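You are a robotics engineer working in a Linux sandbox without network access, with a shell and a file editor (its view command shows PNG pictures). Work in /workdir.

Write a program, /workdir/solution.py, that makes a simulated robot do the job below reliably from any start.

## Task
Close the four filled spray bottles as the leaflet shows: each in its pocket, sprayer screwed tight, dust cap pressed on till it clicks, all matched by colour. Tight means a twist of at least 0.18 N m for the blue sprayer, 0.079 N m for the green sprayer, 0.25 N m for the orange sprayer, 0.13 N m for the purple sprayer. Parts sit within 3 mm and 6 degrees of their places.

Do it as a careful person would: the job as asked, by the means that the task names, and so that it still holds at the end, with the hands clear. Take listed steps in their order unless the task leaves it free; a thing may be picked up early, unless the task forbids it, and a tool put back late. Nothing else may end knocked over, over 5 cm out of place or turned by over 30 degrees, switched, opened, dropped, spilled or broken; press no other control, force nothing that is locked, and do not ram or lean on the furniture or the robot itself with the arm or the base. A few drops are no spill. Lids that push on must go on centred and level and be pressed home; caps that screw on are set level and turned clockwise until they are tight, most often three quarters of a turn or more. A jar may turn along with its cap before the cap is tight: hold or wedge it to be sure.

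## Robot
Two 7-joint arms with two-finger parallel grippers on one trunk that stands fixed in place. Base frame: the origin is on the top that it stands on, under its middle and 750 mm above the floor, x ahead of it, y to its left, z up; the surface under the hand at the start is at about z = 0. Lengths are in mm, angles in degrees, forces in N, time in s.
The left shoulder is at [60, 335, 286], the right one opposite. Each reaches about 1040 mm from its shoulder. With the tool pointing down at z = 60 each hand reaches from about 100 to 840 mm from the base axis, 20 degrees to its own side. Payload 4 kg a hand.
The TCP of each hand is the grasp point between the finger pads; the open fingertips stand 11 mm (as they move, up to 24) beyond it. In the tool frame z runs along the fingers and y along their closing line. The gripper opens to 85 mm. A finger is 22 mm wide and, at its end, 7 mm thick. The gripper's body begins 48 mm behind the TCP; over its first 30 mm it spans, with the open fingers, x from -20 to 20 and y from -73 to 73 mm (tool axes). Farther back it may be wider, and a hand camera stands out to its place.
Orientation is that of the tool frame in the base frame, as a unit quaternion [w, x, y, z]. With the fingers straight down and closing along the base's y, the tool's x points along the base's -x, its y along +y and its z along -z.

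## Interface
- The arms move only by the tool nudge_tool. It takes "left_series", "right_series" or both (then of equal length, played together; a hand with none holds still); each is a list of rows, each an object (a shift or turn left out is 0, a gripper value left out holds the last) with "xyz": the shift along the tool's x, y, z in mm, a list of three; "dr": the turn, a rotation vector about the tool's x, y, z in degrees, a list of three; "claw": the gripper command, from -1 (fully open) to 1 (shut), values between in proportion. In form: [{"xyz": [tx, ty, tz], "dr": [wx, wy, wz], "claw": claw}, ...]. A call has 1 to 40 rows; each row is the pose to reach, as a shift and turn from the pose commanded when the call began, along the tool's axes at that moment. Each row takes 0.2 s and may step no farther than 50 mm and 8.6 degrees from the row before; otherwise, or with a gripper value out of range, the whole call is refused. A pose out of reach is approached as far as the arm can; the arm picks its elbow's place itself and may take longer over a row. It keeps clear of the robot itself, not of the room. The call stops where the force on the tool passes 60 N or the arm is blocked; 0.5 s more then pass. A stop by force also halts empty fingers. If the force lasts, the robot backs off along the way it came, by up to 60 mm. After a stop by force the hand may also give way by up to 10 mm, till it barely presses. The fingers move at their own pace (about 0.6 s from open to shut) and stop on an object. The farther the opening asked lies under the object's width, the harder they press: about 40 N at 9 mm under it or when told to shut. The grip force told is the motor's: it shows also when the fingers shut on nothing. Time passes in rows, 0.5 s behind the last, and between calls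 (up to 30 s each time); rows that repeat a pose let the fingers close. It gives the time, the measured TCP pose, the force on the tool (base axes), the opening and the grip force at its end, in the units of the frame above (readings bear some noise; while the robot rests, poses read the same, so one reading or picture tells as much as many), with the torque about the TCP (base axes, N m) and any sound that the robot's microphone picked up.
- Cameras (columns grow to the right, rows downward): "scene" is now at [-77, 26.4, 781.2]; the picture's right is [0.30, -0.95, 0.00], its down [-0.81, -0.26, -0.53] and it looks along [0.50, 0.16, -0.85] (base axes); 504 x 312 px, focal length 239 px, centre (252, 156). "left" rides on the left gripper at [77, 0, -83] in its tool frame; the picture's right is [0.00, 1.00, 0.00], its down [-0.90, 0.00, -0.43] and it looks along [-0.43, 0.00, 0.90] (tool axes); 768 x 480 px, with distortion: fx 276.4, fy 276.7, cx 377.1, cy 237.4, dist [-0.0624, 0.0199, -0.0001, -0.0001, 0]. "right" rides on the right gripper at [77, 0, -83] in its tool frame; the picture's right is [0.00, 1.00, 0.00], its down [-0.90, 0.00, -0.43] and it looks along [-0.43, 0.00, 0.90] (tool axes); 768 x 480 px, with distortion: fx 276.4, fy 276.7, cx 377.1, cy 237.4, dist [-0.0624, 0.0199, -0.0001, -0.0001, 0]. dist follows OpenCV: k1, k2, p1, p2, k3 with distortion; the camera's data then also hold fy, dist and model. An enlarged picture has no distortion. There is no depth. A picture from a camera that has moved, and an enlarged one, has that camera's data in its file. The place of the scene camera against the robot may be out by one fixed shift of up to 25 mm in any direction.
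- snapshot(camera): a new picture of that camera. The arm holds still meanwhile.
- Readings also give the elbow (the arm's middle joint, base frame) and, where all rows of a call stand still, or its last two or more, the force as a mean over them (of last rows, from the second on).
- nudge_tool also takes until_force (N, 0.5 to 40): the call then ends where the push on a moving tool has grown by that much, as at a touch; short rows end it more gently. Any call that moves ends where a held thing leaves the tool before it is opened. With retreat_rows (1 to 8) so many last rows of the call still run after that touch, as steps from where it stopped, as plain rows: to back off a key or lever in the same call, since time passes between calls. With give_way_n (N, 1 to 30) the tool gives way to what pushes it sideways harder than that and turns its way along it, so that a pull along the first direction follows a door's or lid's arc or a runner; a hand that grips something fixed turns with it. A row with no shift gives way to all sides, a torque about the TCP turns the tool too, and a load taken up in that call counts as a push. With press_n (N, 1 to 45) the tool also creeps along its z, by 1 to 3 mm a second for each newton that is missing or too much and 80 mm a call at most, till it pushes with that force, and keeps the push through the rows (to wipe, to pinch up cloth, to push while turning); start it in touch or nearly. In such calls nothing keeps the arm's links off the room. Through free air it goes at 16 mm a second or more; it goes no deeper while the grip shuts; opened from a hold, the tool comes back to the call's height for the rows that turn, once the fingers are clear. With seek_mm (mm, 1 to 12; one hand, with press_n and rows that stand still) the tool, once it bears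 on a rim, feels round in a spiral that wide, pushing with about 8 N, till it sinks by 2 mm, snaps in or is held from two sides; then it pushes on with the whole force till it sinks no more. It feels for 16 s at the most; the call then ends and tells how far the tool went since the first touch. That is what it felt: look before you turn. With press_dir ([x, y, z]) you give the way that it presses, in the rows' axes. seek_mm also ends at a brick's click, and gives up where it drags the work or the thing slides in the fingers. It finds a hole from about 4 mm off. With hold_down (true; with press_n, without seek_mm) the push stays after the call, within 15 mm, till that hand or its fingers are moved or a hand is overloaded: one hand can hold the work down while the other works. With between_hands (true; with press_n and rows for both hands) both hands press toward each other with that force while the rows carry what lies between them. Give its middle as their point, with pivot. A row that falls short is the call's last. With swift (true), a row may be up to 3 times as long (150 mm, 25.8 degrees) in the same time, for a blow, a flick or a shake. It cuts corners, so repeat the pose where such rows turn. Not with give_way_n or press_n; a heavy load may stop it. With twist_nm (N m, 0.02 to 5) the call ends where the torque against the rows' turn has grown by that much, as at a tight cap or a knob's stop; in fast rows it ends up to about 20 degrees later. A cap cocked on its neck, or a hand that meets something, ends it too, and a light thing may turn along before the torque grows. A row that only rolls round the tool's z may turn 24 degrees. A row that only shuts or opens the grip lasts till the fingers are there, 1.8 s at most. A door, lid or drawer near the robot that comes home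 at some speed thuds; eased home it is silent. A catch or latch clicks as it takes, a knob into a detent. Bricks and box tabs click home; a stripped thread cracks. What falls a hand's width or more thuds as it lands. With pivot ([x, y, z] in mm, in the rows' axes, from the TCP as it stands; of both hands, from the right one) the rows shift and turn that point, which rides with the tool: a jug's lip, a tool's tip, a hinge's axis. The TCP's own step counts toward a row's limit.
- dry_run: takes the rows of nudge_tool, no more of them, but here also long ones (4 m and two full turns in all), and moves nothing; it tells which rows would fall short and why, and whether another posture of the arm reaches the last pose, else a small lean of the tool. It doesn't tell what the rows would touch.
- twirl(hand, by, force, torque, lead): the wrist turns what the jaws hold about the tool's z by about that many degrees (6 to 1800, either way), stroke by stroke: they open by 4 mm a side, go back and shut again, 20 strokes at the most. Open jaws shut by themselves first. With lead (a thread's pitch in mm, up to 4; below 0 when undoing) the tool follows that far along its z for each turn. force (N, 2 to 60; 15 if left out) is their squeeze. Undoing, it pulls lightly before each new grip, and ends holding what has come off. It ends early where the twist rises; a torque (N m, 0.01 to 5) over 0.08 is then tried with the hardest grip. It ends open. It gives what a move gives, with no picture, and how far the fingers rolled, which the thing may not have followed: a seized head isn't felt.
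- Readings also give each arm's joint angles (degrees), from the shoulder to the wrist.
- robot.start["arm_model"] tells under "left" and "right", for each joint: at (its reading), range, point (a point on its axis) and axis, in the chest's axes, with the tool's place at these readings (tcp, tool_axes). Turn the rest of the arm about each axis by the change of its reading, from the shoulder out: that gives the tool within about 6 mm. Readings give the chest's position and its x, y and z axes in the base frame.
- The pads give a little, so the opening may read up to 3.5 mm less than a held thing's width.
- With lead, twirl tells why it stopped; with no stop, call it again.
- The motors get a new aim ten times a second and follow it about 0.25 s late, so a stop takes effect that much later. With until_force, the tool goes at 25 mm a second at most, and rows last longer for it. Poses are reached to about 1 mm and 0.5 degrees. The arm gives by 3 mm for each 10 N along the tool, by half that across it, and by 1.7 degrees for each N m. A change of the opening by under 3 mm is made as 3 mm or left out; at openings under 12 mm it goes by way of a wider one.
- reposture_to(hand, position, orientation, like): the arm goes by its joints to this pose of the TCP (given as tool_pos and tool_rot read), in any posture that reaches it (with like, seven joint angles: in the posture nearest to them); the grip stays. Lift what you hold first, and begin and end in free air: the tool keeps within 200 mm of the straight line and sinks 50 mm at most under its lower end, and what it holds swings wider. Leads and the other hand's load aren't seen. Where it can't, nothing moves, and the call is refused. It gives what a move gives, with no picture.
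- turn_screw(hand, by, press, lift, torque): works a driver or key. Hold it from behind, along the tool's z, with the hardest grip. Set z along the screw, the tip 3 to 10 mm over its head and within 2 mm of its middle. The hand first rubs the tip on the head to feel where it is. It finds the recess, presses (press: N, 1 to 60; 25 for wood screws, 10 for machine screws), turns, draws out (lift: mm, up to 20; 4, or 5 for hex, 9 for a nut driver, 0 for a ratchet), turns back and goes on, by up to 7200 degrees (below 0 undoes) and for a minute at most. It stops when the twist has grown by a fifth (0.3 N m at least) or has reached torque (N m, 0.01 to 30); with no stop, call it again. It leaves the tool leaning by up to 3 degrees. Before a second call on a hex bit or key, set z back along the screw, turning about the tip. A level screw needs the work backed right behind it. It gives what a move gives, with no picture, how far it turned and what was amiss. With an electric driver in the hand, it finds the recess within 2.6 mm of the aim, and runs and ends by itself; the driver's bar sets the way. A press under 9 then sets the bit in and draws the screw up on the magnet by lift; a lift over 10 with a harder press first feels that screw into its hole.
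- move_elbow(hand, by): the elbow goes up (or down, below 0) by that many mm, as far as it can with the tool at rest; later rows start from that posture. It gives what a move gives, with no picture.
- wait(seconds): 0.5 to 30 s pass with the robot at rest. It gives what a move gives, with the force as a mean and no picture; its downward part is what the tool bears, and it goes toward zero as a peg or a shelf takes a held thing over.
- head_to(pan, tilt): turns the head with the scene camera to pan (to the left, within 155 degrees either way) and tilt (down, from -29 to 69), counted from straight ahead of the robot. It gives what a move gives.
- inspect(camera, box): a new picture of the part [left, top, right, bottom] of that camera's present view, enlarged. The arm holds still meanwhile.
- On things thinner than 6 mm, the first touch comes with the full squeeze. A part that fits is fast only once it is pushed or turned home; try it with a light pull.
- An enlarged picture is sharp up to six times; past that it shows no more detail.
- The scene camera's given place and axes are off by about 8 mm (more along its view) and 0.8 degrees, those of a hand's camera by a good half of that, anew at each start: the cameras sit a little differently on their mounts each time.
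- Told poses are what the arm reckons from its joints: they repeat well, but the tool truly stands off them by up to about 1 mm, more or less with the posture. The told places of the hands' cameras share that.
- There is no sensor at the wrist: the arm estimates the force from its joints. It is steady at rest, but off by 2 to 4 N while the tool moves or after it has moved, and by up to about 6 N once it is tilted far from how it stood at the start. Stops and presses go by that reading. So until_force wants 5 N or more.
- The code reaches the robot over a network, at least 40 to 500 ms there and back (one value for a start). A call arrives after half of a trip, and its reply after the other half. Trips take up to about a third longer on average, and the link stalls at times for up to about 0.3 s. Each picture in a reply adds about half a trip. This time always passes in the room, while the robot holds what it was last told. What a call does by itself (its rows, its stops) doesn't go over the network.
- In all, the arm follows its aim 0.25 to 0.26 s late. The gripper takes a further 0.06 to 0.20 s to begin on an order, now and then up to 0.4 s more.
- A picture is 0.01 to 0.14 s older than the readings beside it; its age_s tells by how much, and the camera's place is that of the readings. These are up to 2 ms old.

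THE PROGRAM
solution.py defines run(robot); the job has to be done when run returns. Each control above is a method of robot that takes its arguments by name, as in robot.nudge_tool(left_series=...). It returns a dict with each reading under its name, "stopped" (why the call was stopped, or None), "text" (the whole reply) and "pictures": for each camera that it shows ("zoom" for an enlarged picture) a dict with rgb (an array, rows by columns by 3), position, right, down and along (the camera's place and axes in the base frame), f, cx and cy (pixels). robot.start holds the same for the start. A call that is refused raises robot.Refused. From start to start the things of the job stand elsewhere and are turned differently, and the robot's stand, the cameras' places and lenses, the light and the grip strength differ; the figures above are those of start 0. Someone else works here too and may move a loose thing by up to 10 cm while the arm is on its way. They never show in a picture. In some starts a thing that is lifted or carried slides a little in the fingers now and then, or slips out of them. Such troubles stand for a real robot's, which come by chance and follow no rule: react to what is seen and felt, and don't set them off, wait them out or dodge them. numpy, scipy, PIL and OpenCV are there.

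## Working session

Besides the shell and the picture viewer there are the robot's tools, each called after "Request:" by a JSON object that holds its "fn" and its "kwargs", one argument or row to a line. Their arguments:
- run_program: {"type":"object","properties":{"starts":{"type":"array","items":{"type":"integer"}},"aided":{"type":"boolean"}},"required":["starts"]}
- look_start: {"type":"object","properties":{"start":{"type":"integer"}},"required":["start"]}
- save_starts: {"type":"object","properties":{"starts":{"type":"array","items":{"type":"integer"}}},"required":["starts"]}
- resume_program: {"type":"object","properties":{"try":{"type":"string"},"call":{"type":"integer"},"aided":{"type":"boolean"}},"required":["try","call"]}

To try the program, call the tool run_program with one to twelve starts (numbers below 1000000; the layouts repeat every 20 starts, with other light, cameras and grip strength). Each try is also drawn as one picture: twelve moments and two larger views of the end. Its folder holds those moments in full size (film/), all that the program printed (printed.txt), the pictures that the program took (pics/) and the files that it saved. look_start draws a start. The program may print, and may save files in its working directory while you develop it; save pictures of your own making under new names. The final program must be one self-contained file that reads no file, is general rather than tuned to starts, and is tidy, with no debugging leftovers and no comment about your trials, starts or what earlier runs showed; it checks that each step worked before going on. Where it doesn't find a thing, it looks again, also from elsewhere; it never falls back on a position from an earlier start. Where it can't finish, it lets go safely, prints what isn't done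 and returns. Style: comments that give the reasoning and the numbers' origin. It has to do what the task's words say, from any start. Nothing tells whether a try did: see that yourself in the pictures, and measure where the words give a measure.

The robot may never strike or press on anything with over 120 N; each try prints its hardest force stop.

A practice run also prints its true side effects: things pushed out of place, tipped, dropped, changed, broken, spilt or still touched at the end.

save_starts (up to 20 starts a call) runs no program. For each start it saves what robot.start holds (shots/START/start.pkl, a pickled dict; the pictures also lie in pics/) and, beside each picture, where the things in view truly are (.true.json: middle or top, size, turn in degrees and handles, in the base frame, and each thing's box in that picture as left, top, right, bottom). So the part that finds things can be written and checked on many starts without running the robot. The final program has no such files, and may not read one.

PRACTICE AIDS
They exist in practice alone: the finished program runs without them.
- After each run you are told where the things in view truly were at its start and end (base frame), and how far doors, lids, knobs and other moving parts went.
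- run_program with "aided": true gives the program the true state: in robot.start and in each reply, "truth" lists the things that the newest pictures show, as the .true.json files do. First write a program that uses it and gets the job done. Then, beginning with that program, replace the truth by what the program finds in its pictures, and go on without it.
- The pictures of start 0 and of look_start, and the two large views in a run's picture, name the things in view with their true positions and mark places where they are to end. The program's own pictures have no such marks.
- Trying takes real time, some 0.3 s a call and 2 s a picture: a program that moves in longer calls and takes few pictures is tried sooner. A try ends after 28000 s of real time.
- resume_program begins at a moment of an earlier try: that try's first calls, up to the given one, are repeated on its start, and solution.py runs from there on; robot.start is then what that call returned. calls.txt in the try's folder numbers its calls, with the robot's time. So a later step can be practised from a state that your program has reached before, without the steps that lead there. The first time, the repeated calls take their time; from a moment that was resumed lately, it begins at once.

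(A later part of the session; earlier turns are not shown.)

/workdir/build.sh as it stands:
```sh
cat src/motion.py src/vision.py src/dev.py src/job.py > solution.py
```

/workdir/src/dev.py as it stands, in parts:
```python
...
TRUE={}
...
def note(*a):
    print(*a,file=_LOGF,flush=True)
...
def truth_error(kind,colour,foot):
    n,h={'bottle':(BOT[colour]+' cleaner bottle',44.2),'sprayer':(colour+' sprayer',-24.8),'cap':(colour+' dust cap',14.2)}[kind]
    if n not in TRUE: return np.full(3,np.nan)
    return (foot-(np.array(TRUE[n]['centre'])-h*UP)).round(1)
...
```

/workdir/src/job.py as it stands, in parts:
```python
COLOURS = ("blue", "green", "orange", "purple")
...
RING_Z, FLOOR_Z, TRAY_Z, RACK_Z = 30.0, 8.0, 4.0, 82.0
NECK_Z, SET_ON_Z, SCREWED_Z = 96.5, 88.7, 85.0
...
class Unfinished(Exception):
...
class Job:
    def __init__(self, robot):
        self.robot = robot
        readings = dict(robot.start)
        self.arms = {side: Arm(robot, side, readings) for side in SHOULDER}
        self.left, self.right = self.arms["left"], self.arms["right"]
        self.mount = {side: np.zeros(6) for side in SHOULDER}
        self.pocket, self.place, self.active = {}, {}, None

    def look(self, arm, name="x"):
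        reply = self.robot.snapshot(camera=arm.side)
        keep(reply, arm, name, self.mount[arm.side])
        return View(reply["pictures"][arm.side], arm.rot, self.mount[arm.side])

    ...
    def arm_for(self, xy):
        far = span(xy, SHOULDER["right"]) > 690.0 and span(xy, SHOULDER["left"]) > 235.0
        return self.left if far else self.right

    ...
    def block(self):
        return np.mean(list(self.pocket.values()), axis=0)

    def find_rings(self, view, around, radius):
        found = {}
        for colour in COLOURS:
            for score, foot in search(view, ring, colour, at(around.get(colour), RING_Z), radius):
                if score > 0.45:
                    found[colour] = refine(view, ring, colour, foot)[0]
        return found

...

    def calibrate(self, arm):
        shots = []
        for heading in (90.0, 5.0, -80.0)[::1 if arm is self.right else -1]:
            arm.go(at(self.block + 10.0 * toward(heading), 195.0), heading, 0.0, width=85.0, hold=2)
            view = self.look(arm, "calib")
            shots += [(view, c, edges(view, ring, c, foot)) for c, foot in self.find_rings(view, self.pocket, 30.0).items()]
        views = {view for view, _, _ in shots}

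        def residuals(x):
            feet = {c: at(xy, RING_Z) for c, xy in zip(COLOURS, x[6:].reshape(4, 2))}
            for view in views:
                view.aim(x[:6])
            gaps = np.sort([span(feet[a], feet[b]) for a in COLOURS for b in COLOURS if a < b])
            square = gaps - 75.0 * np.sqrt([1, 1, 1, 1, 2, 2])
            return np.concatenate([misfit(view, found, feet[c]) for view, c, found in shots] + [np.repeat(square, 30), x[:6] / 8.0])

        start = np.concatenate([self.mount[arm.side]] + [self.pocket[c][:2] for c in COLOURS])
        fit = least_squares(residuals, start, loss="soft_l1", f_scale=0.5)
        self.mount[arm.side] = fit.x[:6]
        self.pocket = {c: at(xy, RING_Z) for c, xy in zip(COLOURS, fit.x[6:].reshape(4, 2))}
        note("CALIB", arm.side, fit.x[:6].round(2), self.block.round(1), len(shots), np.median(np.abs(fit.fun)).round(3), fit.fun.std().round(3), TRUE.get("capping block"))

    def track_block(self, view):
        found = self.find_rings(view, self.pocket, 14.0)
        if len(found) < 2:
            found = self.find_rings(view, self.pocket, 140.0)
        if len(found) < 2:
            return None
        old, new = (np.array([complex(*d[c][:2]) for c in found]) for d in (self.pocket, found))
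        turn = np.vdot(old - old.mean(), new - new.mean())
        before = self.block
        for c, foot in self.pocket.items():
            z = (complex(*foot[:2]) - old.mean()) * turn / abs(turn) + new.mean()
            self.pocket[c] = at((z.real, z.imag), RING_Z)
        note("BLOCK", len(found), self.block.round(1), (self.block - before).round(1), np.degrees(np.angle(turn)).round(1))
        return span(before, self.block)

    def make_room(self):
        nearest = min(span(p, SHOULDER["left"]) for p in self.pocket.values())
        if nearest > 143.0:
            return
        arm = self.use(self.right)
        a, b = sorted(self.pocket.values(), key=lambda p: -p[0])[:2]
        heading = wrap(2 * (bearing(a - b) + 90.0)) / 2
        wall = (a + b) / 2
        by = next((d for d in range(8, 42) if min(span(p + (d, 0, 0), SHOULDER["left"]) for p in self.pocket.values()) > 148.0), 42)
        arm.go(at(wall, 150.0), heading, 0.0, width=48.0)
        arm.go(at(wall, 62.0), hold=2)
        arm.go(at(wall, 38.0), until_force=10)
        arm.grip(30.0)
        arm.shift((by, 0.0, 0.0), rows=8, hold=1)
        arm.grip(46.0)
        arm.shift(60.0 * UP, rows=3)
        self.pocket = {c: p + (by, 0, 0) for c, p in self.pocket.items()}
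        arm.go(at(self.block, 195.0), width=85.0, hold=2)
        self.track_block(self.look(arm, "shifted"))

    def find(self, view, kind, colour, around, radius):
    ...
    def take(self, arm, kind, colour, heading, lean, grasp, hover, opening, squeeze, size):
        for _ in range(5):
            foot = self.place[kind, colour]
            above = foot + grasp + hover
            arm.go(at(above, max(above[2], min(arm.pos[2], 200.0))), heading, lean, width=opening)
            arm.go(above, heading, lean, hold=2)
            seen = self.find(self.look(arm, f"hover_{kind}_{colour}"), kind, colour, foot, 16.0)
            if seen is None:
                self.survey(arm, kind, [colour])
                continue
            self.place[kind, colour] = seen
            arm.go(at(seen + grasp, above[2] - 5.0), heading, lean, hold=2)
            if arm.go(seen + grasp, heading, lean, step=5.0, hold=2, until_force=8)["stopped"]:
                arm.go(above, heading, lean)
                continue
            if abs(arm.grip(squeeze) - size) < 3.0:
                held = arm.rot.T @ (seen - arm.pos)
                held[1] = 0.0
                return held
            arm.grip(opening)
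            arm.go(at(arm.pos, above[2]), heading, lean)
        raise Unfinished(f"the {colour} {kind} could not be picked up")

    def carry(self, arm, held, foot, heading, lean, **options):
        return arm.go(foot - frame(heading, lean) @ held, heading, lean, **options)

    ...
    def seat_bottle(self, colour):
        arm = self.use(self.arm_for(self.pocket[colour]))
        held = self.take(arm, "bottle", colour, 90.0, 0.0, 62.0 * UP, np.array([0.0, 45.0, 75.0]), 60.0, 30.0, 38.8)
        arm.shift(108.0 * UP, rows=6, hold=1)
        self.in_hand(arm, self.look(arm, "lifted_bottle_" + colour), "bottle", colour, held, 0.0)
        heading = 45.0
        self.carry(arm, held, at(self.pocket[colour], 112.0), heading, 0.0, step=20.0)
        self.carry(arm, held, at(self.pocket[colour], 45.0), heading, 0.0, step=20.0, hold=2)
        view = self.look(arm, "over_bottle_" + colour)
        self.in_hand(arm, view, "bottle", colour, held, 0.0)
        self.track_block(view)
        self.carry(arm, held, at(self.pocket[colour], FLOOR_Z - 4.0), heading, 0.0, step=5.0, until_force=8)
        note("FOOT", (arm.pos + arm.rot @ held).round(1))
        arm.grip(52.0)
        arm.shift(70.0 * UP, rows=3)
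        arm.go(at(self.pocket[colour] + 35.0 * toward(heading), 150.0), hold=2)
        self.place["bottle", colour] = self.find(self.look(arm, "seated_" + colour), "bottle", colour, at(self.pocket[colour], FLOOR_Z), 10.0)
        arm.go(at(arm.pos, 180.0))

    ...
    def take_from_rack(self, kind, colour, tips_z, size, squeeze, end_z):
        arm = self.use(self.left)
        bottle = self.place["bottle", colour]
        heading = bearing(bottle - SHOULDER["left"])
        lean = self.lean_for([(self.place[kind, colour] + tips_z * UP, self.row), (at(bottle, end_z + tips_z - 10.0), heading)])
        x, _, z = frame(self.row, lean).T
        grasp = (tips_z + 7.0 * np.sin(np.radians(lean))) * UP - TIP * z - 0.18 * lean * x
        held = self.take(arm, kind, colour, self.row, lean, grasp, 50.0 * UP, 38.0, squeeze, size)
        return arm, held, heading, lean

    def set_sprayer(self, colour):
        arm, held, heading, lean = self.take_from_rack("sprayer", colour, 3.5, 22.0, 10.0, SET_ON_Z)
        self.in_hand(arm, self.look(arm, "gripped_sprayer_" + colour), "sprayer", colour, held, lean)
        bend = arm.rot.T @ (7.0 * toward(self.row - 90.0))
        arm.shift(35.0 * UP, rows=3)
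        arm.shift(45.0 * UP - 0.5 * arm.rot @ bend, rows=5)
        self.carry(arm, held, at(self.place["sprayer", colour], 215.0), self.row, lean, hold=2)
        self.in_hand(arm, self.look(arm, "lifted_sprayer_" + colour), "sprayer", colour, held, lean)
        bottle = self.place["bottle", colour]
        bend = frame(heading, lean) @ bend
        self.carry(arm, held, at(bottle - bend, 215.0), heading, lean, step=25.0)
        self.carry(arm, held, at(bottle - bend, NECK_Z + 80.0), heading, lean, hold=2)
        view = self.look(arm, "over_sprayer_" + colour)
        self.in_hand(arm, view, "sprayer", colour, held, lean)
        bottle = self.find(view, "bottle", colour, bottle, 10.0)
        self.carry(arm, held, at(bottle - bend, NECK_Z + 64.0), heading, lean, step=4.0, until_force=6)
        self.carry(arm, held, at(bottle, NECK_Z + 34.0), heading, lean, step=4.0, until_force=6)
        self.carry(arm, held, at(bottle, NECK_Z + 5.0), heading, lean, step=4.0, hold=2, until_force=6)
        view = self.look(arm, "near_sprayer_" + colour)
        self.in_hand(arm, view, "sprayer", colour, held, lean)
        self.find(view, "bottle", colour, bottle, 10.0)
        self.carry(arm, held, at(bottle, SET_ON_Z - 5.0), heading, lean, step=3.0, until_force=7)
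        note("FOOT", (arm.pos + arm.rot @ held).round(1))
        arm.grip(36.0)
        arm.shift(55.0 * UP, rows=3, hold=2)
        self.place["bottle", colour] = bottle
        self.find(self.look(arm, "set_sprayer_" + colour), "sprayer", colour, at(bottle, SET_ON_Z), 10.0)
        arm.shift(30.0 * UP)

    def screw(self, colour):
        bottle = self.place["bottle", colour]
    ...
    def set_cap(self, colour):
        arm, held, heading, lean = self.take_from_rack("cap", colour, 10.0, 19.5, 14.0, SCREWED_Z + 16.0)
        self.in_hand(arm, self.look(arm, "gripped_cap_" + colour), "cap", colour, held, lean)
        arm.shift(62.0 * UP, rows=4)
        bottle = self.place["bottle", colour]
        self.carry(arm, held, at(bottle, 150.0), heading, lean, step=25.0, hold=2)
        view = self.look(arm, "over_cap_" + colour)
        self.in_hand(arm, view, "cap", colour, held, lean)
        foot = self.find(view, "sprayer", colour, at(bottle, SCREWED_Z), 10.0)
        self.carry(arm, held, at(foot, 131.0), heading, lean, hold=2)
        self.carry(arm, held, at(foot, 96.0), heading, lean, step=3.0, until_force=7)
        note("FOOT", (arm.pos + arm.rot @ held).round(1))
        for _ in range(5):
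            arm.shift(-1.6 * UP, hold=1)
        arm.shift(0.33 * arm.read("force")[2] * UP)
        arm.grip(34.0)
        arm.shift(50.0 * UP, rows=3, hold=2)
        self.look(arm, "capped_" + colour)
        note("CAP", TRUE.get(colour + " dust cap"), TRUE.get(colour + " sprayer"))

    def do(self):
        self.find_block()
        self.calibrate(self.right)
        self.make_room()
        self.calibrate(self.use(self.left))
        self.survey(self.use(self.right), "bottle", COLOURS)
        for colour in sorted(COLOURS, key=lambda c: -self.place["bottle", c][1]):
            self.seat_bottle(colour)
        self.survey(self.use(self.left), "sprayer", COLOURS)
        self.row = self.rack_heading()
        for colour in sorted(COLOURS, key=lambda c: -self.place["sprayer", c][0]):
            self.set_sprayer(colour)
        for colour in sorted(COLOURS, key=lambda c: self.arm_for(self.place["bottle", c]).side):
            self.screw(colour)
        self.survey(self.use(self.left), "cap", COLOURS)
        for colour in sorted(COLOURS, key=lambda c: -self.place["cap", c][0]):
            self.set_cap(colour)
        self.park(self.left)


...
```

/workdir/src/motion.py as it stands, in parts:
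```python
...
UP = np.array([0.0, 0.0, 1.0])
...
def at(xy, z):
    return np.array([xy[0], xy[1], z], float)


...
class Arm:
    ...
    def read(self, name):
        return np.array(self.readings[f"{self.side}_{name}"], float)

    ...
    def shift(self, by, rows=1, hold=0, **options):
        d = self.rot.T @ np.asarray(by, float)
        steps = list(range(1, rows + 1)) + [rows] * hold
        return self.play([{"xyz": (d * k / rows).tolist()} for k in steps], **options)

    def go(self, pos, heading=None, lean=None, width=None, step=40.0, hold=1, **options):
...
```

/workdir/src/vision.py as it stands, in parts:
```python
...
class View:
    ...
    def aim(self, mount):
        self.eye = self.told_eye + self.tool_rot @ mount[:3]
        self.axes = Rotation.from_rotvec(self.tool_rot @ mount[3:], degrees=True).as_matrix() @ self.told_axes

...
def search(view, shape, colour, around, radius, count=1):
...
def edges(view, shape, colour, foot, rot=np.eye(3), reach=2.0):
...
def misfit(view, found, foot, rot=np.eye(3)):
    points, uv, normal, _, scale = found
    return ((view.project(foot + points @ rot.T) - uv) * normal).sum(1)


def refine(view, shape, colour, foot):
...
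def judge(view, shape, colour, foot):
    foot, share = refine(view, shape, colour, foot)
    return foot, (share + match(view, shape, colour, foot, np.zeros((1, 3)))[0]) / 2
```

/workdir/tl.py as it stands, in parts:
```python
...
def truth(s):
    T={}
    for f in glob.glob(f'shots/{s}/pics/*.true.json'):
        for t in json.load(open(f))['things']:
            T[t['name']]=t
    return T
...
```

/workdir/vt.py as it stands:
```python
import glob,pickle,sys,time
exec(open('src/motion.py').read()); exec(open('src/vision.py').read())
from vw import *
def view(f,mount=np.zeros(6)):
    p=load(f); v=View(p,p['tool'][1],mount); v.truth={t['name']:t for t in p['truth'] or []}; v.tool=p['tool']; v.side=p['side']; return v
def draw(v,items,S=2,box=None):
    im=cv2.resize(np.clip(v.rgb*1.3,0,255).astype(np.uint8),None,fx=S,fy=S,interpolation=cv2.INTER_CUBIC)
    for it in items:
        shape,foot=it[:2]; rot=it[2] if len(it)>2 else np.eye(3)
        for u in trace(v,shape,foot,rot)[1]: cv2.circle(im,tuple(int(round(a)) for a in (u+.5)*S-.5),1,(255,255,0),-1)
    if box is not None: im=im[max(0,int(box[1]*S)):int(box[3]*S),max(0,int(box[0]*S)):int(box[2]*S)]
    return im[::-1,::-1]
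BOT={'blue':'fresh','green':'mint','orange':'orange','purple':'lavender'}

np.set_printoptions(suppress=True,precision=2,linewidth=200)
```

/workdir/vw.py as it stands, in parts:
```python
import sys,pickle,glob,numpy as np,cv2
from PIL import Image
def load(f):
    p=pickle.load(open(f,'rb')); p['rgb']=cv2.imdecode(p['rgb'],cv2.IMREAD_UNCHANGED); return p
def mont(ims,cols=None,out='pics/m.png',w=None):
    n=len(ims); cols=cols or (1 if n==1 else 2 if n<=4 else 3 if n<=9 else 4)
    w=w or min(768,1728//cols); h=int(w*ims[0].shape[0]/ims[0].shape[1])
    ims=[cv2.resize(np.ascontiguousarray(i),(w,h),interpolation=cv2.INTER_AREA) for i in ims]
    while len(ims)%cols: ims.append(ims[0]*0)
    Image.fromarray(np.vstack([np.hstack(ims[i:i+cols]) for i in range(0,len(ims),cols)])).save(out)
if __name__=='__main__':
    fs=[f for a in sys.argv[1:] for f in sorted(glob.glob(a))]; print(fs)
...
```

```bash
cd /workdir; grep -v "^  \[\|^PIC\|cand" runs/018_start0/log.txt | cut -c1-250 | head -190
```

```text
CALIB right [ 2.8  -7.97  0.54  0.02  0.12 -3.35] [302.4 220.8  30. ] 12 0.234 0.238 {'centre': [302.0, 220.0, 15.0], 'yaw': -90.0, 'tilt': 0, 'foot_top_z': [0.0, 30.0]}
CALIB left [-0.07  5.4   0.95 -0.33 -0.01  3.27] [301.8 219.5  30. ] 12 0.289 0.207 {'centre': [302.0, 220.0, 15.0], 'yaw': -90.0, 'tilt': 0, 'foot_top_z': [0.0, 30.0]}
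FIND bottle blue [304.8  72.1   4. ] 0.99 err [ 4.8 -2.9  0.2]
FIND bottle green [402.3  84.3   4. ] 0.94 err [5.3 3.3 0.2]
FIND bottle orange [312.6  11.5   4. ] 0.96 err [ 9.6 -3.5  0.2]
FIND bottle purple [409.9  23.8   4. ] 0.89 err [8.9 2.8 0.2]
FIND bottle green [399.9  80.9   4. ] 0.95 err [ 2.9 -0.1  0.2]
INHAND bottle green 3 [-1.78  0.23 -3.01  0.    0.  ] share 0.91 true [-0.6 -0.   0.4] w 37.7
INHAND bottle green 5 [-2.34  0.11  4.87 -0.61  4.89] share 0.91 true [-0.6 -0.   0.4] w 37.7
INHAND bottle green 3 [-2.35  0.69 -3.86  0.    0.  ] share 0.8 true [-0.35  0.07  0.1 ] w 37.7
INHAND bottle green 5 [-3.2   0.9   4.29 -0.29  5.26] share 0.91 true [-0.35  0.07  0.1 ] w 37.7
BLOCK 4 [299.3 219.3  30. ] [-2.6 -0.2  0. ] 6.9
FOOT [339.6 183.9   8.1]
FIND bottle green [340.8 183.    8. ] 0.97 err [0.8 0.  0.2]
FIND bottle blue [301.8  75.1   4. ] 1.0 err [1.8 0.1 0.2]
INHAND bottle blue 3 [-0.89  0.71 -1.31  0.    0.  ] share 1.0 true [-0.3  0.1  0.2] w 38.8
INHAND bottle blue 5 [-1.57  0.06  2.02 -0.83  2.49] share 0.98 true [-0.3  0.1  0.2] w 38.8
INHAND bottle blue 3 [-0.81  1.17 -1.25  0.    0.  ] share 1.0 true [ 0.21 -0.07  0.4 ] w 38.8
INHAND bottle blue 5 [-1.86  1.18  2.45 -0.18  3.  ] share 0.98 true [ 0.21 -0.07  0.4 ] w 38.8
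BLOCK 2 [304.  219.8  30. ] [4.8 0.5 0. ] 0.2
FOOT [337.1 259.4  26.9]
FIND bottle blue [340.6 257.5   8. ] 0.99 err [ 1.6 -0.5  0.2]
FIND bottle purple [403.4  20.8   4. ] 0.96 err [ 2.4 -0.2  0.2]
INHAND bottle purple 3 [-2.06  0.23 -3.71  0.    0.  ] share 0.82 true [ 0.5 -0.   0.3] w 38.8
INHAND bottle purple 5 [-2.63  0.03  4.7  -0.62  5.27] share 0.89 true [ 0.5 -0.   0.3] w 38.8
INHAND bottle purple 3 [-1.99  1.   -3.67  0.    0.  ] share 0.8 true [ 0.64 -0.07  0.3 ] w 38.8
INHAND bottle purple 5 [-2.71  0.7   5.22 -0.85  5.61] share 0.91 true [ 0.64 -0.07  0.3 ] w 38.8
BLOCK 4 [299.1 223.9  30. ] [-4.9  4.1  0. ] -0.2
FOOT [265.8 182.6  26.2]
FIND bottle purple [266.1 182.3   8. ] 0.97 err [ 1.1 -0.7  0.2]
FIND bottle orange [305.7  14.7   4. ] 0.95 err [ 2.7 -0.3  0.2]
INHAND bottle orange 3 [-1.5   0.49 -3.19  0.    0.  ] share 0.95 true [-0.5   0.7  -0.09] w 38.8
INHAND bottle orange 5 [-2.67  0.77  3.09 -0.03  4.57] share 0.95 true [-0.5   0.7  -0.09] w 38.8
INHAND bottle orange 3 [-1.69  0.63 -3.5   0.    0.  ] share 0.95 true [-0.42 -0.28 -0.4 ] w 38.8
INHAND bottle orange 5 [-2.64  0.93  2.65 -0.01  4.31] share 0.95 true [-0.42 -0.28 -0.4 ] w 38.8
BLOCK 3 [304.3 224.2  30. ] [5.2 0.3 0. ] -0.2
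FOOT [262.  258.5  26.7]
FIND sprayer blue [306.9 378.3  82. ] 1.0 err [-1.1  2.3  0.2]
FIND sprayer green [405.9 390.3  82. ] 1.0 err [-0.1 -2.7  0.2]
FIND sprayer orange [257.4 372.2  82. ] 0.97 err [-1.6  5.2  0.2]
FIND sprayer purple [356.4 384.2  82. ] 0.98 err [-0.6  0.2  0.2]
FIND sprayer green [407.1 392.1  82. ] 0.97 err [ 1.1 -0.9  0.2]
INHAND sprayer green 3 [-2.79 -0.41 -3.03  0.    0.  ] share 0.44 true [-1.14  0.54 -0.2 ] w 22.1
INHAND sprayer green 5 [-3.13 -0.95 -3.66 -1.03 -0.75] share 0.48 true [-1.14  0.54 -0.2 ] w 22.1
INHAND sprayer green 3 [-3.43 -0.91 -3.33  0.    0.  ] share 0.47 true [-0.4   0.05  0.2 ] w 22.1
INHAND sprayer green 5 [-4.16 -1.14 -5.35 -0.83 -3.26] share 0.52 true [-0.4   0.05  0.2 ] w 22.1
INHAND sprayer green 3 [-4.54 -1.03 -4.32  0.    0.  ] share 0.52 true [-0.68  0.43  0.3 ] w 22.1
INHAND sprayer green 5 [-4.96 -1.51 -6.33 -1.29 -3.7 ] share 0.67 true [-0.68  0.43  0.3 ] w 22.1
```

```bash
cd /workdir; ls runs/018_start0/*.pkl | sed 's/.*\///' | tr '\n' ' '; python3 - <<'E'
from vt import *
ims=[]
for pat in ['*hover_bottle_blue','*over_bottle_blue','*seated_blue','*hover_sprayer_green','*gripped_sprayer_green','*lifted_sprayer_green','*_over_sprayer_green','*_over_bottle_orange']:
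    f=sorted(glob.glob('runs/018_start0/'+pat+'.pkl'))[-1]
    v=view(f,load(f)['mount'])
    ims.append(draw(v,[],S=2,box=(220,100,540,440)))
mont(ims,cols=4,w=450)
E
```

```text
001_survey.pkl 002_calib.pkl 003_calib.pkl 004_calib.pkl 005_calib.pkl 006_calib.pkl 007_calib.pkl 008_survey_bottle.pkl 009_hover_bottle_green.pkl 010_lifted_bottle_green.pkl 011_over_bottle_green.pkl 012_seated_green.pkl 013_hover_bottle_blue.pkl 014_lifted_bottle_blue.pkl 015_over_bottle_blue.pkl 016_seated_blue.pkl 017_hover_bottle_purple.pkl 018_lifted_bottle_purple.pkl 019_over_bottle_purple.pkl 020_seated_purple.pkl 021_hover_bottle_orange.pkl 022_lifted_bottle_orange.pkl 023_over_bottle_orange.pkl 024_seated_orange.pkl 025_survey_sprayer.pkl 026_hover_sprayer_green.pkl 027_gripped_sprayer_green.pkl 028_lifted_sprayer_green.pkl 029_over_sprayer_green.pkl 
```

View /workdir/pics/m.png

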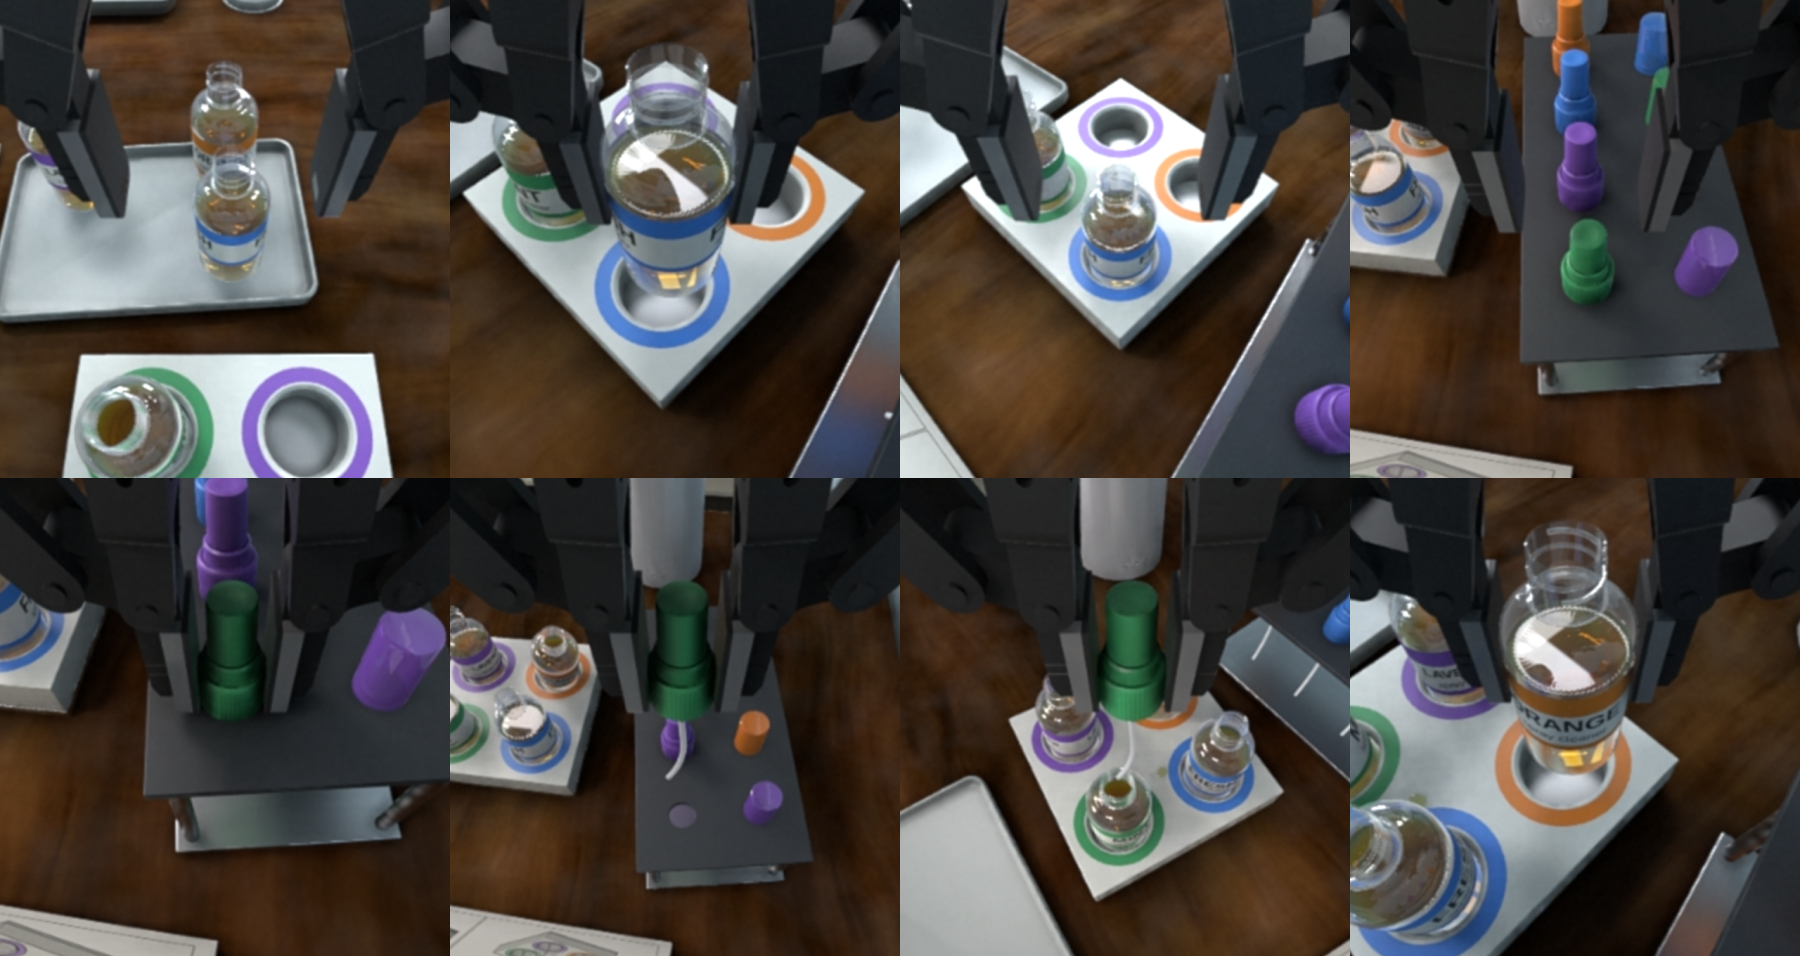

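```bash
cd /workdir; python3 - <<'E'
s=open('src/job.py').read()
a=s.index('    def calibrate'); b=s.index('    def track_block')
s=s[:a]+'''    def calibrate(self, arm):
        poses = [((0, 0), 195.0, 90.0), ((70, -30), 130.0, 90.0), ((70, -30), 130.0, -80.0), ((0, 0), 195.0, -80.0)]
        views, shots = [], []
        for offset, z, heading in poses[::1 if arm is self.right else -1]:
            arm.go(at(self.block[:2] + offset, z), heading, 0.0, width=85.0, hold=2)
            view = self.look(arm, "calib")
            found = self.find_rings(view, self.pocket, 30.0)
            shots += [(len(views), c, edges(view, ring, c, foot)) for c, foot in found.items()]
            views.append(view)

        def residuals(x):
            feet = {c: at(xy, RING_Z) for c, xy in zip(COLOURS, x[6:14].reshape(4, 2))}
            slack = x[14:].reshape(-1, 3)
            for view in views:
                view.aim(x[:6])
            pixels = np.concatenate([misfit(views[k], found, feet[c] + slack[k]) for k, c, found in shots])
            gaps = np.sort([span(feet[a], feet[b]) for a in COLOURS for b in COLOURS if a < b])
            square = gaps - 75.0 * np.sqrt([1, 1, 1, 1, 2, 2])
            return np.concatenate([np.tanh(pixels), square / 0.1, x[:3] / 3.0, x[3:6] / 0.4, x[14:] / 0.4])

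        start = np.concatenate([np.zeros(6)] + [self.pocket[c][:2] for c in COLOURS] + [np.zeros(3 * len(views))])
        for k in range(len(views)):
            start[14 + 3 * k:16 + 3 * k] = np.mean([refine(views[k], ring, c, self.find_rings(views[k], self.pocket, 30.0)[c])[0] - self.pocket[c] for j, c, _ in shots if j == k][:1], axis=0)[:2]
        fit = least_squares(residuals, start)
        self.mount[arm.side] = fit.x[:6]
        self.pocket = {c: at(xy, RING_Z) for c, xy in zip(COLOURS, fit.x[6:14].reshape(4, 2))}
        note("CALIB", arm.side, fit.x[:6].round(2), self.block.round(1), len(shots), fit.fun.std().round(3), fit.x[14:].round(1), TRUE.get("capping block"))

'''+s[b:]
open('src/job.py','w').write(s)
E
cat > cal_t.py <<'E'
from vt import *
COL=("blue","green","orange","purple")
def span(a,b): return float(np.linalg.norm(a[:2]-b[:2]))
def cal(fs,blk):
    views=[view(f) for f in fs]; shots=[]; pk={}
    for k,v in enumerate(views):
        for c in COL:
            r=search(v,ring,c,at(blk,30),90)
            if r and r[0][0]>.45:
                f=refine(v,ring,c,r[0][1])[0]; pk[c]=f; shots.append((k,c,edges(v,ring,c,f)))
    def residuals(x,soft):
        feet = {c: at(xy, 30) for c, xy in zip(COL, x[6:14].reshape(4, 2))}
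        slack = x[14:].reshape(-1, 3)
        for v in views: v.aim(x[:6])
        px = np.concatenate([misfit(views[k], found, feet[c] + slack[k]) for k, c, found in shots])
        gaps = np.sort([span(feet[a], feet[b]) for a in COL for b in COL if a < b])
        return np.concatenate([soft*np.tanh(px/soft), (gaps - 75.0 * np.sqrt([1, 1, 1, 1, 2, 2])) / 0.1, x[:3] / 3.0, x[3:6] / 0.4, x[14:] / 0.4])
    x=np.concatenate([np.zeros(6)]+[pk[c][:2] for c in COL]+[np.zeros(3*len(views))])
    for soft in (50,1): fit=least_squares(residuals,x,args=(soft,)); x=fit.x
    print(x[:6],x[6:14].reshape(4,2).mean(0),x[14:],fit.fun.std())
    return x[:6]
if __name__=='__main__':
    fs=sorted(glob.glob('runs/018_start0/*.pkl'))
    mr=cal(fs[:4],(302,220)); ml=cal(fs[4:7],(302,220))
    for f in fs:
        if 'hover' in f or 'seated' in f:
            v=view(f,mr if load(f)['side']=='right' else ml); c=f.split('_')[-1][:-4]
            if 'sprayer' in f: p=at(v.truth[c+' sprayer']['centre'],82); sh=sprayer
            else: p=at(v.truth[BOT[c]+' cleaner bottle']['centre'],8 if 'seated' in f else 4); sh=band
            q,s=judge(v,sh,c,search(v,sh,c,p,10)[0][1]); print(f,v.side,(v.tool[1].T@(q-p)).round(1),s)
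E
python3 cal_t.py
```

```text
[ 3.24 -2.06  0.41  0.13  0.1   0.17] [302.02 221.14] [-0.1   0.17 -0.05  0.04 -0.09  0.15 -0.14 -0.03 -0.04  0.2  -0.05 -0.05] 0.20742471089793896
[ 0.29  0.73  0.85 -0.26 -0.03 -0.02] [301.91 219.46] [-0.1  -0.02 -0.06  0.09  0.12 -0.07  0.   -0.11  0.15] 0.14987365302143618
runs/018_start0/009_hover_bottle_green.pkl right [0.1 0.5 0. ] 0.9496235034682534
runs/018_start0/012_seated_green.pkl right [ 0.4 -0.9 -0. ] 0.9732298444617878
runs/018_start0/013_hover_bottle_blue.pkl right [ 0.3 -0.1  0. ] 0.9956952035427094
runs/018_start0/016_seated_blue.pkl right [ 0.5 -0.1 -0. ] 0.9871973097324371
runs/018_start0/017_hover_bottle_purple.pkl right [ 0.1  0.1 -0. ] 0.958435673605312
runs/018_start0/020_seated_purple.pkl right [ 0.1 -0.2 -0. ] 0.9737770747054707
runs/018_start0/021_hover_bottle_orange.pkl right [ 0.1  0.8 -0. ] 0.9556282352317463
runs/018_start0/024_seated_orange.pkl right [ 7.8 -0.6 -0.1] 0.5704120993614197
runs/018_start0/026_hover_sprayer_green.pkl left [0.9 0.5 0. ] 0.9732683062553406
```

```bash
cd /workdir; python3 - <<'E'
s=open('src/job.py').read()
a=s.index('        def residuals(x):'); b=s.index('        self.mount[arm.side] = fit.x[:6]')
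s=s[:a]+'''        def residuals(x, most):
            feet = {c: at(xy, RING_Z) for c, xy in zip(COLOURS, x[6:14].reshape(4, 2))}
            slack = x[14:].reshape(-1, 3)
            for view in views:
                view.aim(x[:6])
            pixels = np.concatenate([misfit(views[k], found, feet[c] + slack[k]) for k, c, found in shots])
            gaps = np.sort([span(feet[a], feet[b]) for a in COLOURS for b in COLOURS if a < b])
            square = gaps - 75.0 * np.sqrt([1, 1, 1, 1, 2, 2])
            return np.concatenate([most * np.tanh(pixels / most), square / 0.1, x[:3] / 3.0, x[3:6] / 0.4, x[14:] / 0.4])

        x = np.concatenate([np.zeros(6)] + [self.pocket[c][:2] for c in COLOURS] + [np.zeros(3 * len(views))])
        for most in (50.0, 1.0):
            fit = least_squares(residuals, x, args=(most,))
            x = fit.x
'''+s[b:]
a=s.index('    def make_room')
s=s[:a]+'''    def find_pocket(self, view, colour):
        for score, foot in search(view, ring, colour, self.pocket[colour], 14.0):
            foot, quality = judge(view, ring, colour, foot)
            note("RING", colour, foot.round(1), round(quality, 2), (foot - self.pocket[colour]).round(1))
            if quality > 0.35 and span(foot, self.pocket[colour]) < 5.0:
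                return foot
        self.track_block(view)
        return self.pocket[colour]

'''+s[a:]
s=s.replace('''        self.track_block(view)
        self.carry(arm, held, at(self.pocket[colour], FLOOR_Z - 4.0)''','''        pocket = self.find_pocket(view, colour)
        self.carry(arm, held, at(pocket, 35.0), heading, 0.0, hold=2)
        self.carry(arm, held, at(pocket, FLOOR_Z - 4.0)''')
s=s.replace('''        self.place["bottle", colour] = self.find(self.look(arm, "seated_" + colour), "bottle", colour, at(self.pocket[colour], FLOOR_Z), 10.0)
''','''        view = self.look(arm, "seated_" + colour)
        foot = self.find(view, "bottle", colour, at(self.pocket[colour], FLOOR_Z), 10.0)
        if foot is None:
            raise Unfinished("bottle not seated")
        self.off_centre[colour] = at(foot - self.find_pocket(view, colour), 0.0)
        note("OFF", self.off_centre[colour])
''')
s=s.replace('''        arm.shift(70.0 * UP, rows=3)
''','''        arm.shift(60.0 * UP, rows=2)
''')
s=s.replace("self.pocket, self.place, self.active = {}, {}, None","self.pocket, self.place, self.off_centre, self.active = {}, {}, {}, None")
s=s.replace('''bottle = self.place["bottle", colour]''','''bottle = self.pocket[colour] + self.off_centre[colour]''')
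s=s.replace('''        bottle = self.find(view, "bottle", colour, bottle, 10.0)
''','''        bottle = self.find_pocket(view, colour) + self.off_centre[colour]
        note("NECK err", truth_error("bottle", colour, at(bottle, FLOOR_Z)))
''')
s=s.replace('''        self.find(view, "bottle", colour, bottle, 10.0)
''','''        self.find_pocket(view, colour)
''')
s=s.replace('''        self.place["bottle", colour] = bottle
''','')
s=s.replace('''self.arm_for(self.place["bottle", c]).side''','''self.arm_for(self.pocket[c]).side''')
s=s.replace('''"sprayer", colour, at(bottle, SET_ON_Z), 10.0)
        shoulder''','''"sprayer", colour, at(bottle, SET_ON_Z), 10.0)
        if foot is None:
            raise Unfinished("no sprayer to screw")
        shoulder''')
s=s.replace('''        self.carry(arm, held, at(foot, 131.0)''','''        if foot is None:
            foot = self.find_pocket(view, colour)
        self.carry(arm, held, at(foot, 131.0)''')
s=s.replace('''            arm.go(at(seen + grasp, above[2] - 5.0), heading, lean, hold=2)
''','''            arm.go(at(seen + grasp, above[2] - 8.0), heading, lean, hold=2)
''')
s=s.replace("arm.go(seen + grasp, heading, lean, step=5.0, hold=2, until_force=8)","arm.go(seen + grasp, heading, lean, step=10.0, hold=1, until_force=8)")
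open('src/job.py','w').write(s)
E
sh build.sh
```

```text
(no output)
```

Request:
{"fn": "run_program", "kwargs": {
  "starts": [0,3,8,25],
  "aided": true
}}

```text
start 0: the program ran to its end; ended at 779 s after 477 calls; force stops 0; side effects: none; picture: runs/019_start0/film.png
truly, at the start (base frame, mm): fresh cleaner bottle middle [300.0, 75.0, 48.0], turned 4.0 degrees; mint cleaner bottle middle [397.0, 81.0, 48.0], turned 44.0 degrees; orange cleaner bottle middle [303.0, 15.0, 48.0], turned 84.0 degrees; lavender cleaner bottle middle [401.0, 21.0, 48.0], turned 124.0 degrees; blue sprayer middle [308.0, 376.0, 57.0], turned -80.0 degrees; blue dust cap middle [250.0, 416.0, 96.0], turned 10.0 degrees; green sprayer middle [406.0, 393.0, 57.0], turned -80.0 degrees; green dust cap middle [299.0, 425.0, 96.0], turned 10.0 degrees; orange sprayer middle [259.0, 367.0, 57.0], turned -80.0 degrees; orange dust cap middle [348.0, 434.0, 96.0], turned 10.0 degrees; purple sprayer middle [357.0, 384.0, 57.0], turned -80.0 degrees; purple dust cap middle [397.0, 442.0, 96.0], turned 10.0 degrees; filled bottle tray middle [350.0, 48.0, 6.0], turned -86.0 degrees; green sprayer button middle [406.0, 393.0, 114.0], slid to -0.0 (shut 0.0, open 6.0); purple sprayer button middle [357.0, 384.0, 114.0], slid to -0.0 (shut 0.0, open 6.0); blue sprayer button middle [308.0, 376.0, 114.0], slid to -0.0 (shut 0.0, open 6.0)
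truly, at the end (base frame, mm): fresh cleaner bottle middle [339.0, 258.0, 52.0], turned 109.0 degrees; mint cleaner bottle middle [339.0, 183.0, 52.0], turned 142.0 degrees; orange cleaner bottle middle [264.0, 257.0, 52.0], turned -172.0 degrees; lavender cleaner bottle middle [264.0, 183.0, 52.0], turned -129.0 degrees; blue sprayer middle [339.0, 258.0, 60.0], turned -45.0 degrees; blue dust cap middle [339.0, 258.0, 117.0], turned -17.0 degrees; green sprayer middle [339.0, 183.0, 60.0], turned -66.0 degrees; green dust cap middle [339.0, 183.0, 117.0], turned -29.0 degrees; orange sprayer middle [264.0, 257.0, 60.0], turned -44.0 degrees; orange dust cap middle [264.0, 257.0, 116.0], turned -21.0 degrees; purple sprayer middle [264.0, 183.0, 60.0], turned -66.0 degrees; purple dust cap middle [264.0, 183.0, 117.0], turned -36.0 degrees; dust cap middle [395.0, -248.0, 112.0], turned 40.0 degrees; black spray button middle [395.0, -248.0, 113.0], slid to -0.0 (shut 0.0, open 6.0); sprayer middle [395.0, -248.0, 56.0], turned 40.0 degrees; dust cap middle [472.0, -277.0, 112.0], turned -70.0 degrees
truly, parts that move: green sprayer button slides from 0 (shut) to 6 (open) mm: -0 at the start, -0 to 3.9 on the way, -0 at the end; purple sprayer button slides from 0 (shut) to 6 (open) mm: -0 at the start, -0 to 3.7 on the way, -0 at the end; blue sprayer button slides from 0 (shut) to 6 (open) mm: -0 at the start, -0 to 3.6 on the way, -0 at the end; orange sprayer button slides from 0 (shut) to 6 (open) mm: -0 at the start, -0 to 3.7 on the way, -0 at the end; pink spray button slides from 0 (shut) to 6 (open) mm: -0 at the start, -0 to -0 on the way, -0 at the end; white spray button slides from 0 (shut) to 6 (open) mm: -0 at the start, -0 to -0 on the way, -0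 at the end; black spray button slides from 0 (shut) to 6 (open) mm: -0 at the start, -0 to -0 on the way, -0 at the end

start 3: the program ran to its end; ended at 108 s after 58 calls; force stops 0; side effects: none; picture: runs/019_start3/film.png
truly, at the start (base frame, mm): fresh cleaner bottle middle [217.0, 124.0, 48.0], turned -15.0 degrees; mint cleaner bottle middle [311.0, 99.0, 48.0], turned 25.0 degrees; orange cleaner bottle middle [202.0, 66.0, 48.0], turned 65.0 degrees; lavender cleaner bottle middle [296.0, 41.0, 48.0], turned 105.0 degrees; green sprayer middle [308.0, 470.0, 57.0], turned -74.0 degrees; purple dust cap middle [294.0, 518.0, 96.0], turned 16.0 degrees; green sprayer button middle [308.0, 470.0, 114.0], slid to -0.0 (shut 0.0, open 6.0); capping leaflet middle [561.0, 129.0, 133.0], turned -105.0 degrees; green pump head middle [679.0, 502.0, 160.0], slid to -0.0 (shut 0.0, open 11.0); filled bottle tray middle [256.0, 83.0, 6.0], turned -105.0 degrees; green pump swivel middle [678.0, 499.0, 136.0], turned to 0.0 degrees (shut 0.0, open 90.0); dust cap middle [295.0, -198.0, 112.0], turned 40.0 degrees; black spray button middle [295.0, -198.0, 113.0], slid to -0.0 (shut 0.0, open 6.0); pink spray button middle [452.0, -195.0, 106.0], slid to -0.0 (shut 0.0, open 6.0); dust cap middle [648.0, 596.0, 108.0], turned -91.0 degrees; white spray button middle [648.0, 596.0, 109.0], slid to -0.0 (shut 0.0, open 6.0)
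truly, at the end (base frame, mm): fresh cleaner bottle middle [231.0, 127.0, 48.0], turned -16.0 degrees; mint cleaner bottle middle [311.0, 99.0, 48.0], turned 25.0 degrees; orange cleaner bottle middle [202.0, 66.0, 48.0], turned 65.0 degrees; lavender cleaner bottle middle [296.0, 41.0, 48.0], turned 105.0 degrees; blue sprayer middle [211.0, 443.0, 57.0], turned -74.0 degrees; blue dust cap middle [150.0, 477.0, 96.0], turned 16.0 degrees; green sprayer middle [308.0, 470.0, 57.0], turned -74.0 degrees; green dust cap middle [198.0, 491.0, 96.0], turned 16.0 degrees; orange sprayer middle [163.0, 429.0, 57.0], turned -74.0 degrees; orange dust cap middle [246.0, 504.0, 96.0], turned 16.0 degrees; purple sprayer middle [259.0, 456.0, 57.0], turned -74.0 degrees; purple dust cap middle [294.0, 518.0, 96.0], turned 16.0 degrees; purple sprayer button middle [259.0, 456.0, 114.0], slid to -0.0 (shut 0.0, open 6.0); green sprayer button middle [308.0, 470.0, 114.0], slid to -0.0 (shut 0.0, open 6.0); blue sprayer button middle [211.0, 443.0, 114.0], slid to -0.0 (shut 0.0, open 6.0); capping block middle [237.0, 272.0, 15.0], turned -90.0 degrees
truly, parts that move: green sprayer button slides from 0 (shut) to 6 (open) mm: -0 at the start, -0 to -0 on the way, -0 at the end; green pump head slides from 0 (shut) to 11 (open) mm: -0 at the start, -0 to -0 on the way, -0 at the end; green pump swivel turns from 0 (shut) to 90 (open) degrees: 0 at the start, 0 to 0 on the way, 0 at the end; black spray button slides from 0 (shut) to 6 (open) mm: -0 at the start, -0 to -0 on the way, -0 at the end; pink spray button slides from 0 (shut) to 6 (open) mm: -0 at the start, -0 to -0 on the way, -0 at the end; white spray button slides from 0 (shut) to 6 (open) mm: -0 at the start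, -0 to -0 on the way, -0 at the end; purple sprayer button slides from 0 (shut) to 6 (open) mm: -0 at the start, -0 to -0 on the way, -0 at the end; blue sprayer button slides from 0 (shut) to 6 (open) mm: -0 at the start, -0 to -0 on the way, -0 at the end
Not done: bottle not seated

start 8: the program ran to its end; ended at 567 s after 306 calls; force stops 0; side effects: none; picture: runs/019_start8/film.png
truly, at the start (base frame, mm): fresh cleaner bottle middle [310.0, 124.0, 48.0], turned 5.0 degrees; mint cleaner bottle middle [407.0, 134.0, 48.0], turned 45.0 degrees; orange cleaner bottle middle [315.0, 65.0, 48.0], turned 85.0 degrees; lavender cleaner bottle middle [412.0, 74.0, 48.0], turned 125.0 degrees; blue sprayer middle [287.0, 451.0, 57.0], turned -99.0 degrees; blue dust cap middle [246.0, 509.0, 96.0], turned -9.0 degrees; green sprayer middle [386.0, 435.0, 57.0], turned -99.0 degrees; green dust cap middle [295.0, 500.0, 96.0], turned -9.0 degrees; orange sprayer middle [238.0, 459.0, 57.0], turned -99.0 degrees; orange dust cap middle [344.0, 492.0, 96.0], turned -9.0 degrees; purple sprayer middle [336.0, 443.0, 57.0], turned -99.0 degrees; purple dust cap middle [394.0, 484.0, 96.0], turned -9.0 degrees; green sprayer button middle [386.0, 435.0, 114.0], slid to -0.0 (shut 0.0, open 6.0); purple sprayer button middle [336.0, 443.0, 114.0], slid to -0.0 (shut 0.0, open 6.0); blue sprayer button middle [287.0, 451.0, 114.0], slid to -0.0 (shut 0.0, open 6.0); orange sprayer button middle [238.0, 459.0, 114.0], slid to -0.0 (shut 0.0, open 6.0)
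truly, at the end (base frame, mm): fresh cleaner bottle middle [340.0, 308.0, 52.0], turned 101.0 degrees; mint cleaner bottle middle [339.0, 233.0, 52.0], turned 133.0 degrees; orange cleaner bottle middle [265.0, 308.0, 52.0], turned 41.0 degrees; lavender cleaner bottle middle [266.0, 233.0, 52.0], turned 81.0 degrees; blue sprayer middle [340.0, 308.0, 60.0], turned -46.0 degrees; green sprayer middle [339.0, 233.0, 60.0], turned -78.0 degrees; orange sprayer middle [270.0, 312.0, 69.0], turned -103.0 degrees; orange dust cap middle [344.0, 492.0, 96.0], turned -9.0 degrees; purple sprayer middle [266.0, 233.0, 64.0], turned -117.0 degrees; orange sprayer button middle [259.0, 303.0, 124.0], slid to -0.0 (shut 0.0, open 6.0); purple sprayer button middle [266.0, 233.0, 121.0], slid to -0.0 (shut 0.0, open 6.0); blue sprayer button middle [340.0, 308.0, 117.0], slid to -0.0 (shut 0.0, open 6.0); green sprayer button middle [339.0, 233.0, 117.0], slid to -0.0 (shut 0.0, open 6.0); capping block middle [302.0, 270.0, 15.0], turned -90.0 degrees; sprayer rack middle [316.0, 472.0, 43.0], turned -99.0 degrees; filled bottle tray middle [361.0, 99.0, 6.0], turned -85.0 degrees
truly, parts that move: green sprayer button slides from 0 (shut) to 6 (open) mm: -0 at the start, -0 to 4.4 on the way, -0 at the end; purple sprayer button slides from 0 (shut) to 6 (open) mm: -0 at the start, -0 to -0 on the way, -0 at the end; blue sprayer button slides from 0 (shut) to 6 (open) mm: -0 at the start, -0 to 2.2 on the way, -0 at the end; orange sprayer button slides from 0 (shut) to 6 (open) mm: -0 at the start, -0 to -0 on the way, -0 at the end; black spray button slides from 0 (shut) to 6 (open) mm: -0 at the start, -0 to -0 on the way, -0 at the end; white spray button slides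 from 0 (shut) to 6 (open) mm: -0 at the start, -0 to -0 on the way, -0 at the end; pink spray button slides from 0 (shut) to 6 (open) mm: -0 at the start, -0 to -0 on the way, -0 at the end
Not done: no sprayer to screw

start 25: the program ran to its end; ended at 413 s after 253 calls; force stops 0; side effects: none; picture: runs/019_start25/film.png
truly, at the start (base frame, mm): fresh cleaner bottle middle [297.0, 47.0, 48.0], turned 6.0 degrees; mint cleaner bottle middle [394.0, 57.0, 48.0], turned 46.0 degrees; orange cleaner bottle middle [303.0, -12.0, 48.0], turned 86.0 degrees; lavender cleaner bottle middle [400.0, -3.0, 48.0], turned 126.0 degrees; blue sprayer middle [316.0, 380.0, 57.0], turned -78.0 degrees; blue dust cap middle [256.0, 418.0, 96.0], turned 12.0 degrees; green sprayer middle [413.0, 401.0, 57.0], turned -78.0 degrees; green dust cap middle [305.0, 429.0, 96.0], turned 12.0 degrees; orange sprayer middle [267.0, 369.0, 57.0], turned -78.0 degrees; orange dust cap middle [354.0, 439.0, 96.0], turned 12.0 degrees; purple sprayer middle [364.0, 390.0, 57.0], turned -78.0 degrees; purple dust cap middle [403.0, 449.0, 96.0], turned 12.0 degrees; green sprayer button middle [413.0, 401.0, 114.0], slid to -0.0 (shut 0.0, open 6.0); purple sprayer button middle [364.0, 390.0, 114.0], slid to -0.0 (shut 0.0, open 6.0); blue sprayer button middle [316.0, 380.0, 114.0], slid to -0.0 (shut 0.0, open 6.0); filled bottle tray middle [348.0, 22.0, 6.0], turned -84.0 degrees
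truly, at the end (base frame, mm): fresh cleaner bottle middle [339.0, 257.0, 52.0], turned 112.0 degrees; mint cleaner bottle middle [339.0, 183.0, 52.0], turned 0.0 degrees; orange cleaner bottle middle [264.0, 257.0, 52.0], turned 40.0 degrees; lavender cleaner bottle middle [264.0, 183.0, 52.0], turned 83.0 degrees; blue sprayer middle [339.0, 257.0, 60.0], turned -43.0 degrees; blue dust cap middle [256.0, 418.0, 96.0], turned 12.0 degrees; green sprayer middle [335.0, 186.0, 70.0], turned -118.0 degrees; green dust cap middle [305.0, 429.0, 96.0], turned 12.0 degrees; orange sprayer middle [264.0, 257.0, 64.0], turned -111.0 degrees; orange dust cap middle [354.0, 439.0, 96.0], turned 12.0 degrees; purple sprayer middle [264.0, 183.0, 64.0], turned -131.0 degrees; purple dust cap middle [403.0, 449.0, 96.0], turned 12.0 degrees; green sprayer button middle [346.0, 180.0, 126.0], slid to -0.0 (shut 0.0, open 6.0); purple sprayer button middle [264.0, 183.0, 121.0], slid to -0.0 (shut 0.0, open 6.0); blue sprayer button middle [339.0, 257.0, 117.0], slid to -0.0 (shut 0.0, open 6.0); orange sprayer button middle [264.0, 257.0, 121.0], slid to -0.0 (shut 0.0, open 6.0)
truly, parts that move: green sprayer button slides from 0 (shut) to 6 (open) mm: -0 at the start, -0 to -0 on the way, -0 at the end; purple sprayer button slides from 0 (shut) to 6 (open) mm: -0 at the start, -0 to -0 on the way, -0 at the end; blue sprayer button slides from 0 (shut) to 6 (open) mm: -0 at the start, -0 to 4.1 on the way, -0 at the end; orange sprayer button slides from 0 (shut) to 6 (open) mm: -0 at the start, -0 to -0 on the way, -0 at the end; white spray button slides from 0 (shut) to 6 (open) mm: -0 at the start, -0 to -0 on the way, -0 at the end; pink spray button slides from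 0 (shut) to 6 (open) mm: -0 at the start, -0 to -0 on the way, -0 at the end
Not done: no sprayer to screw
```

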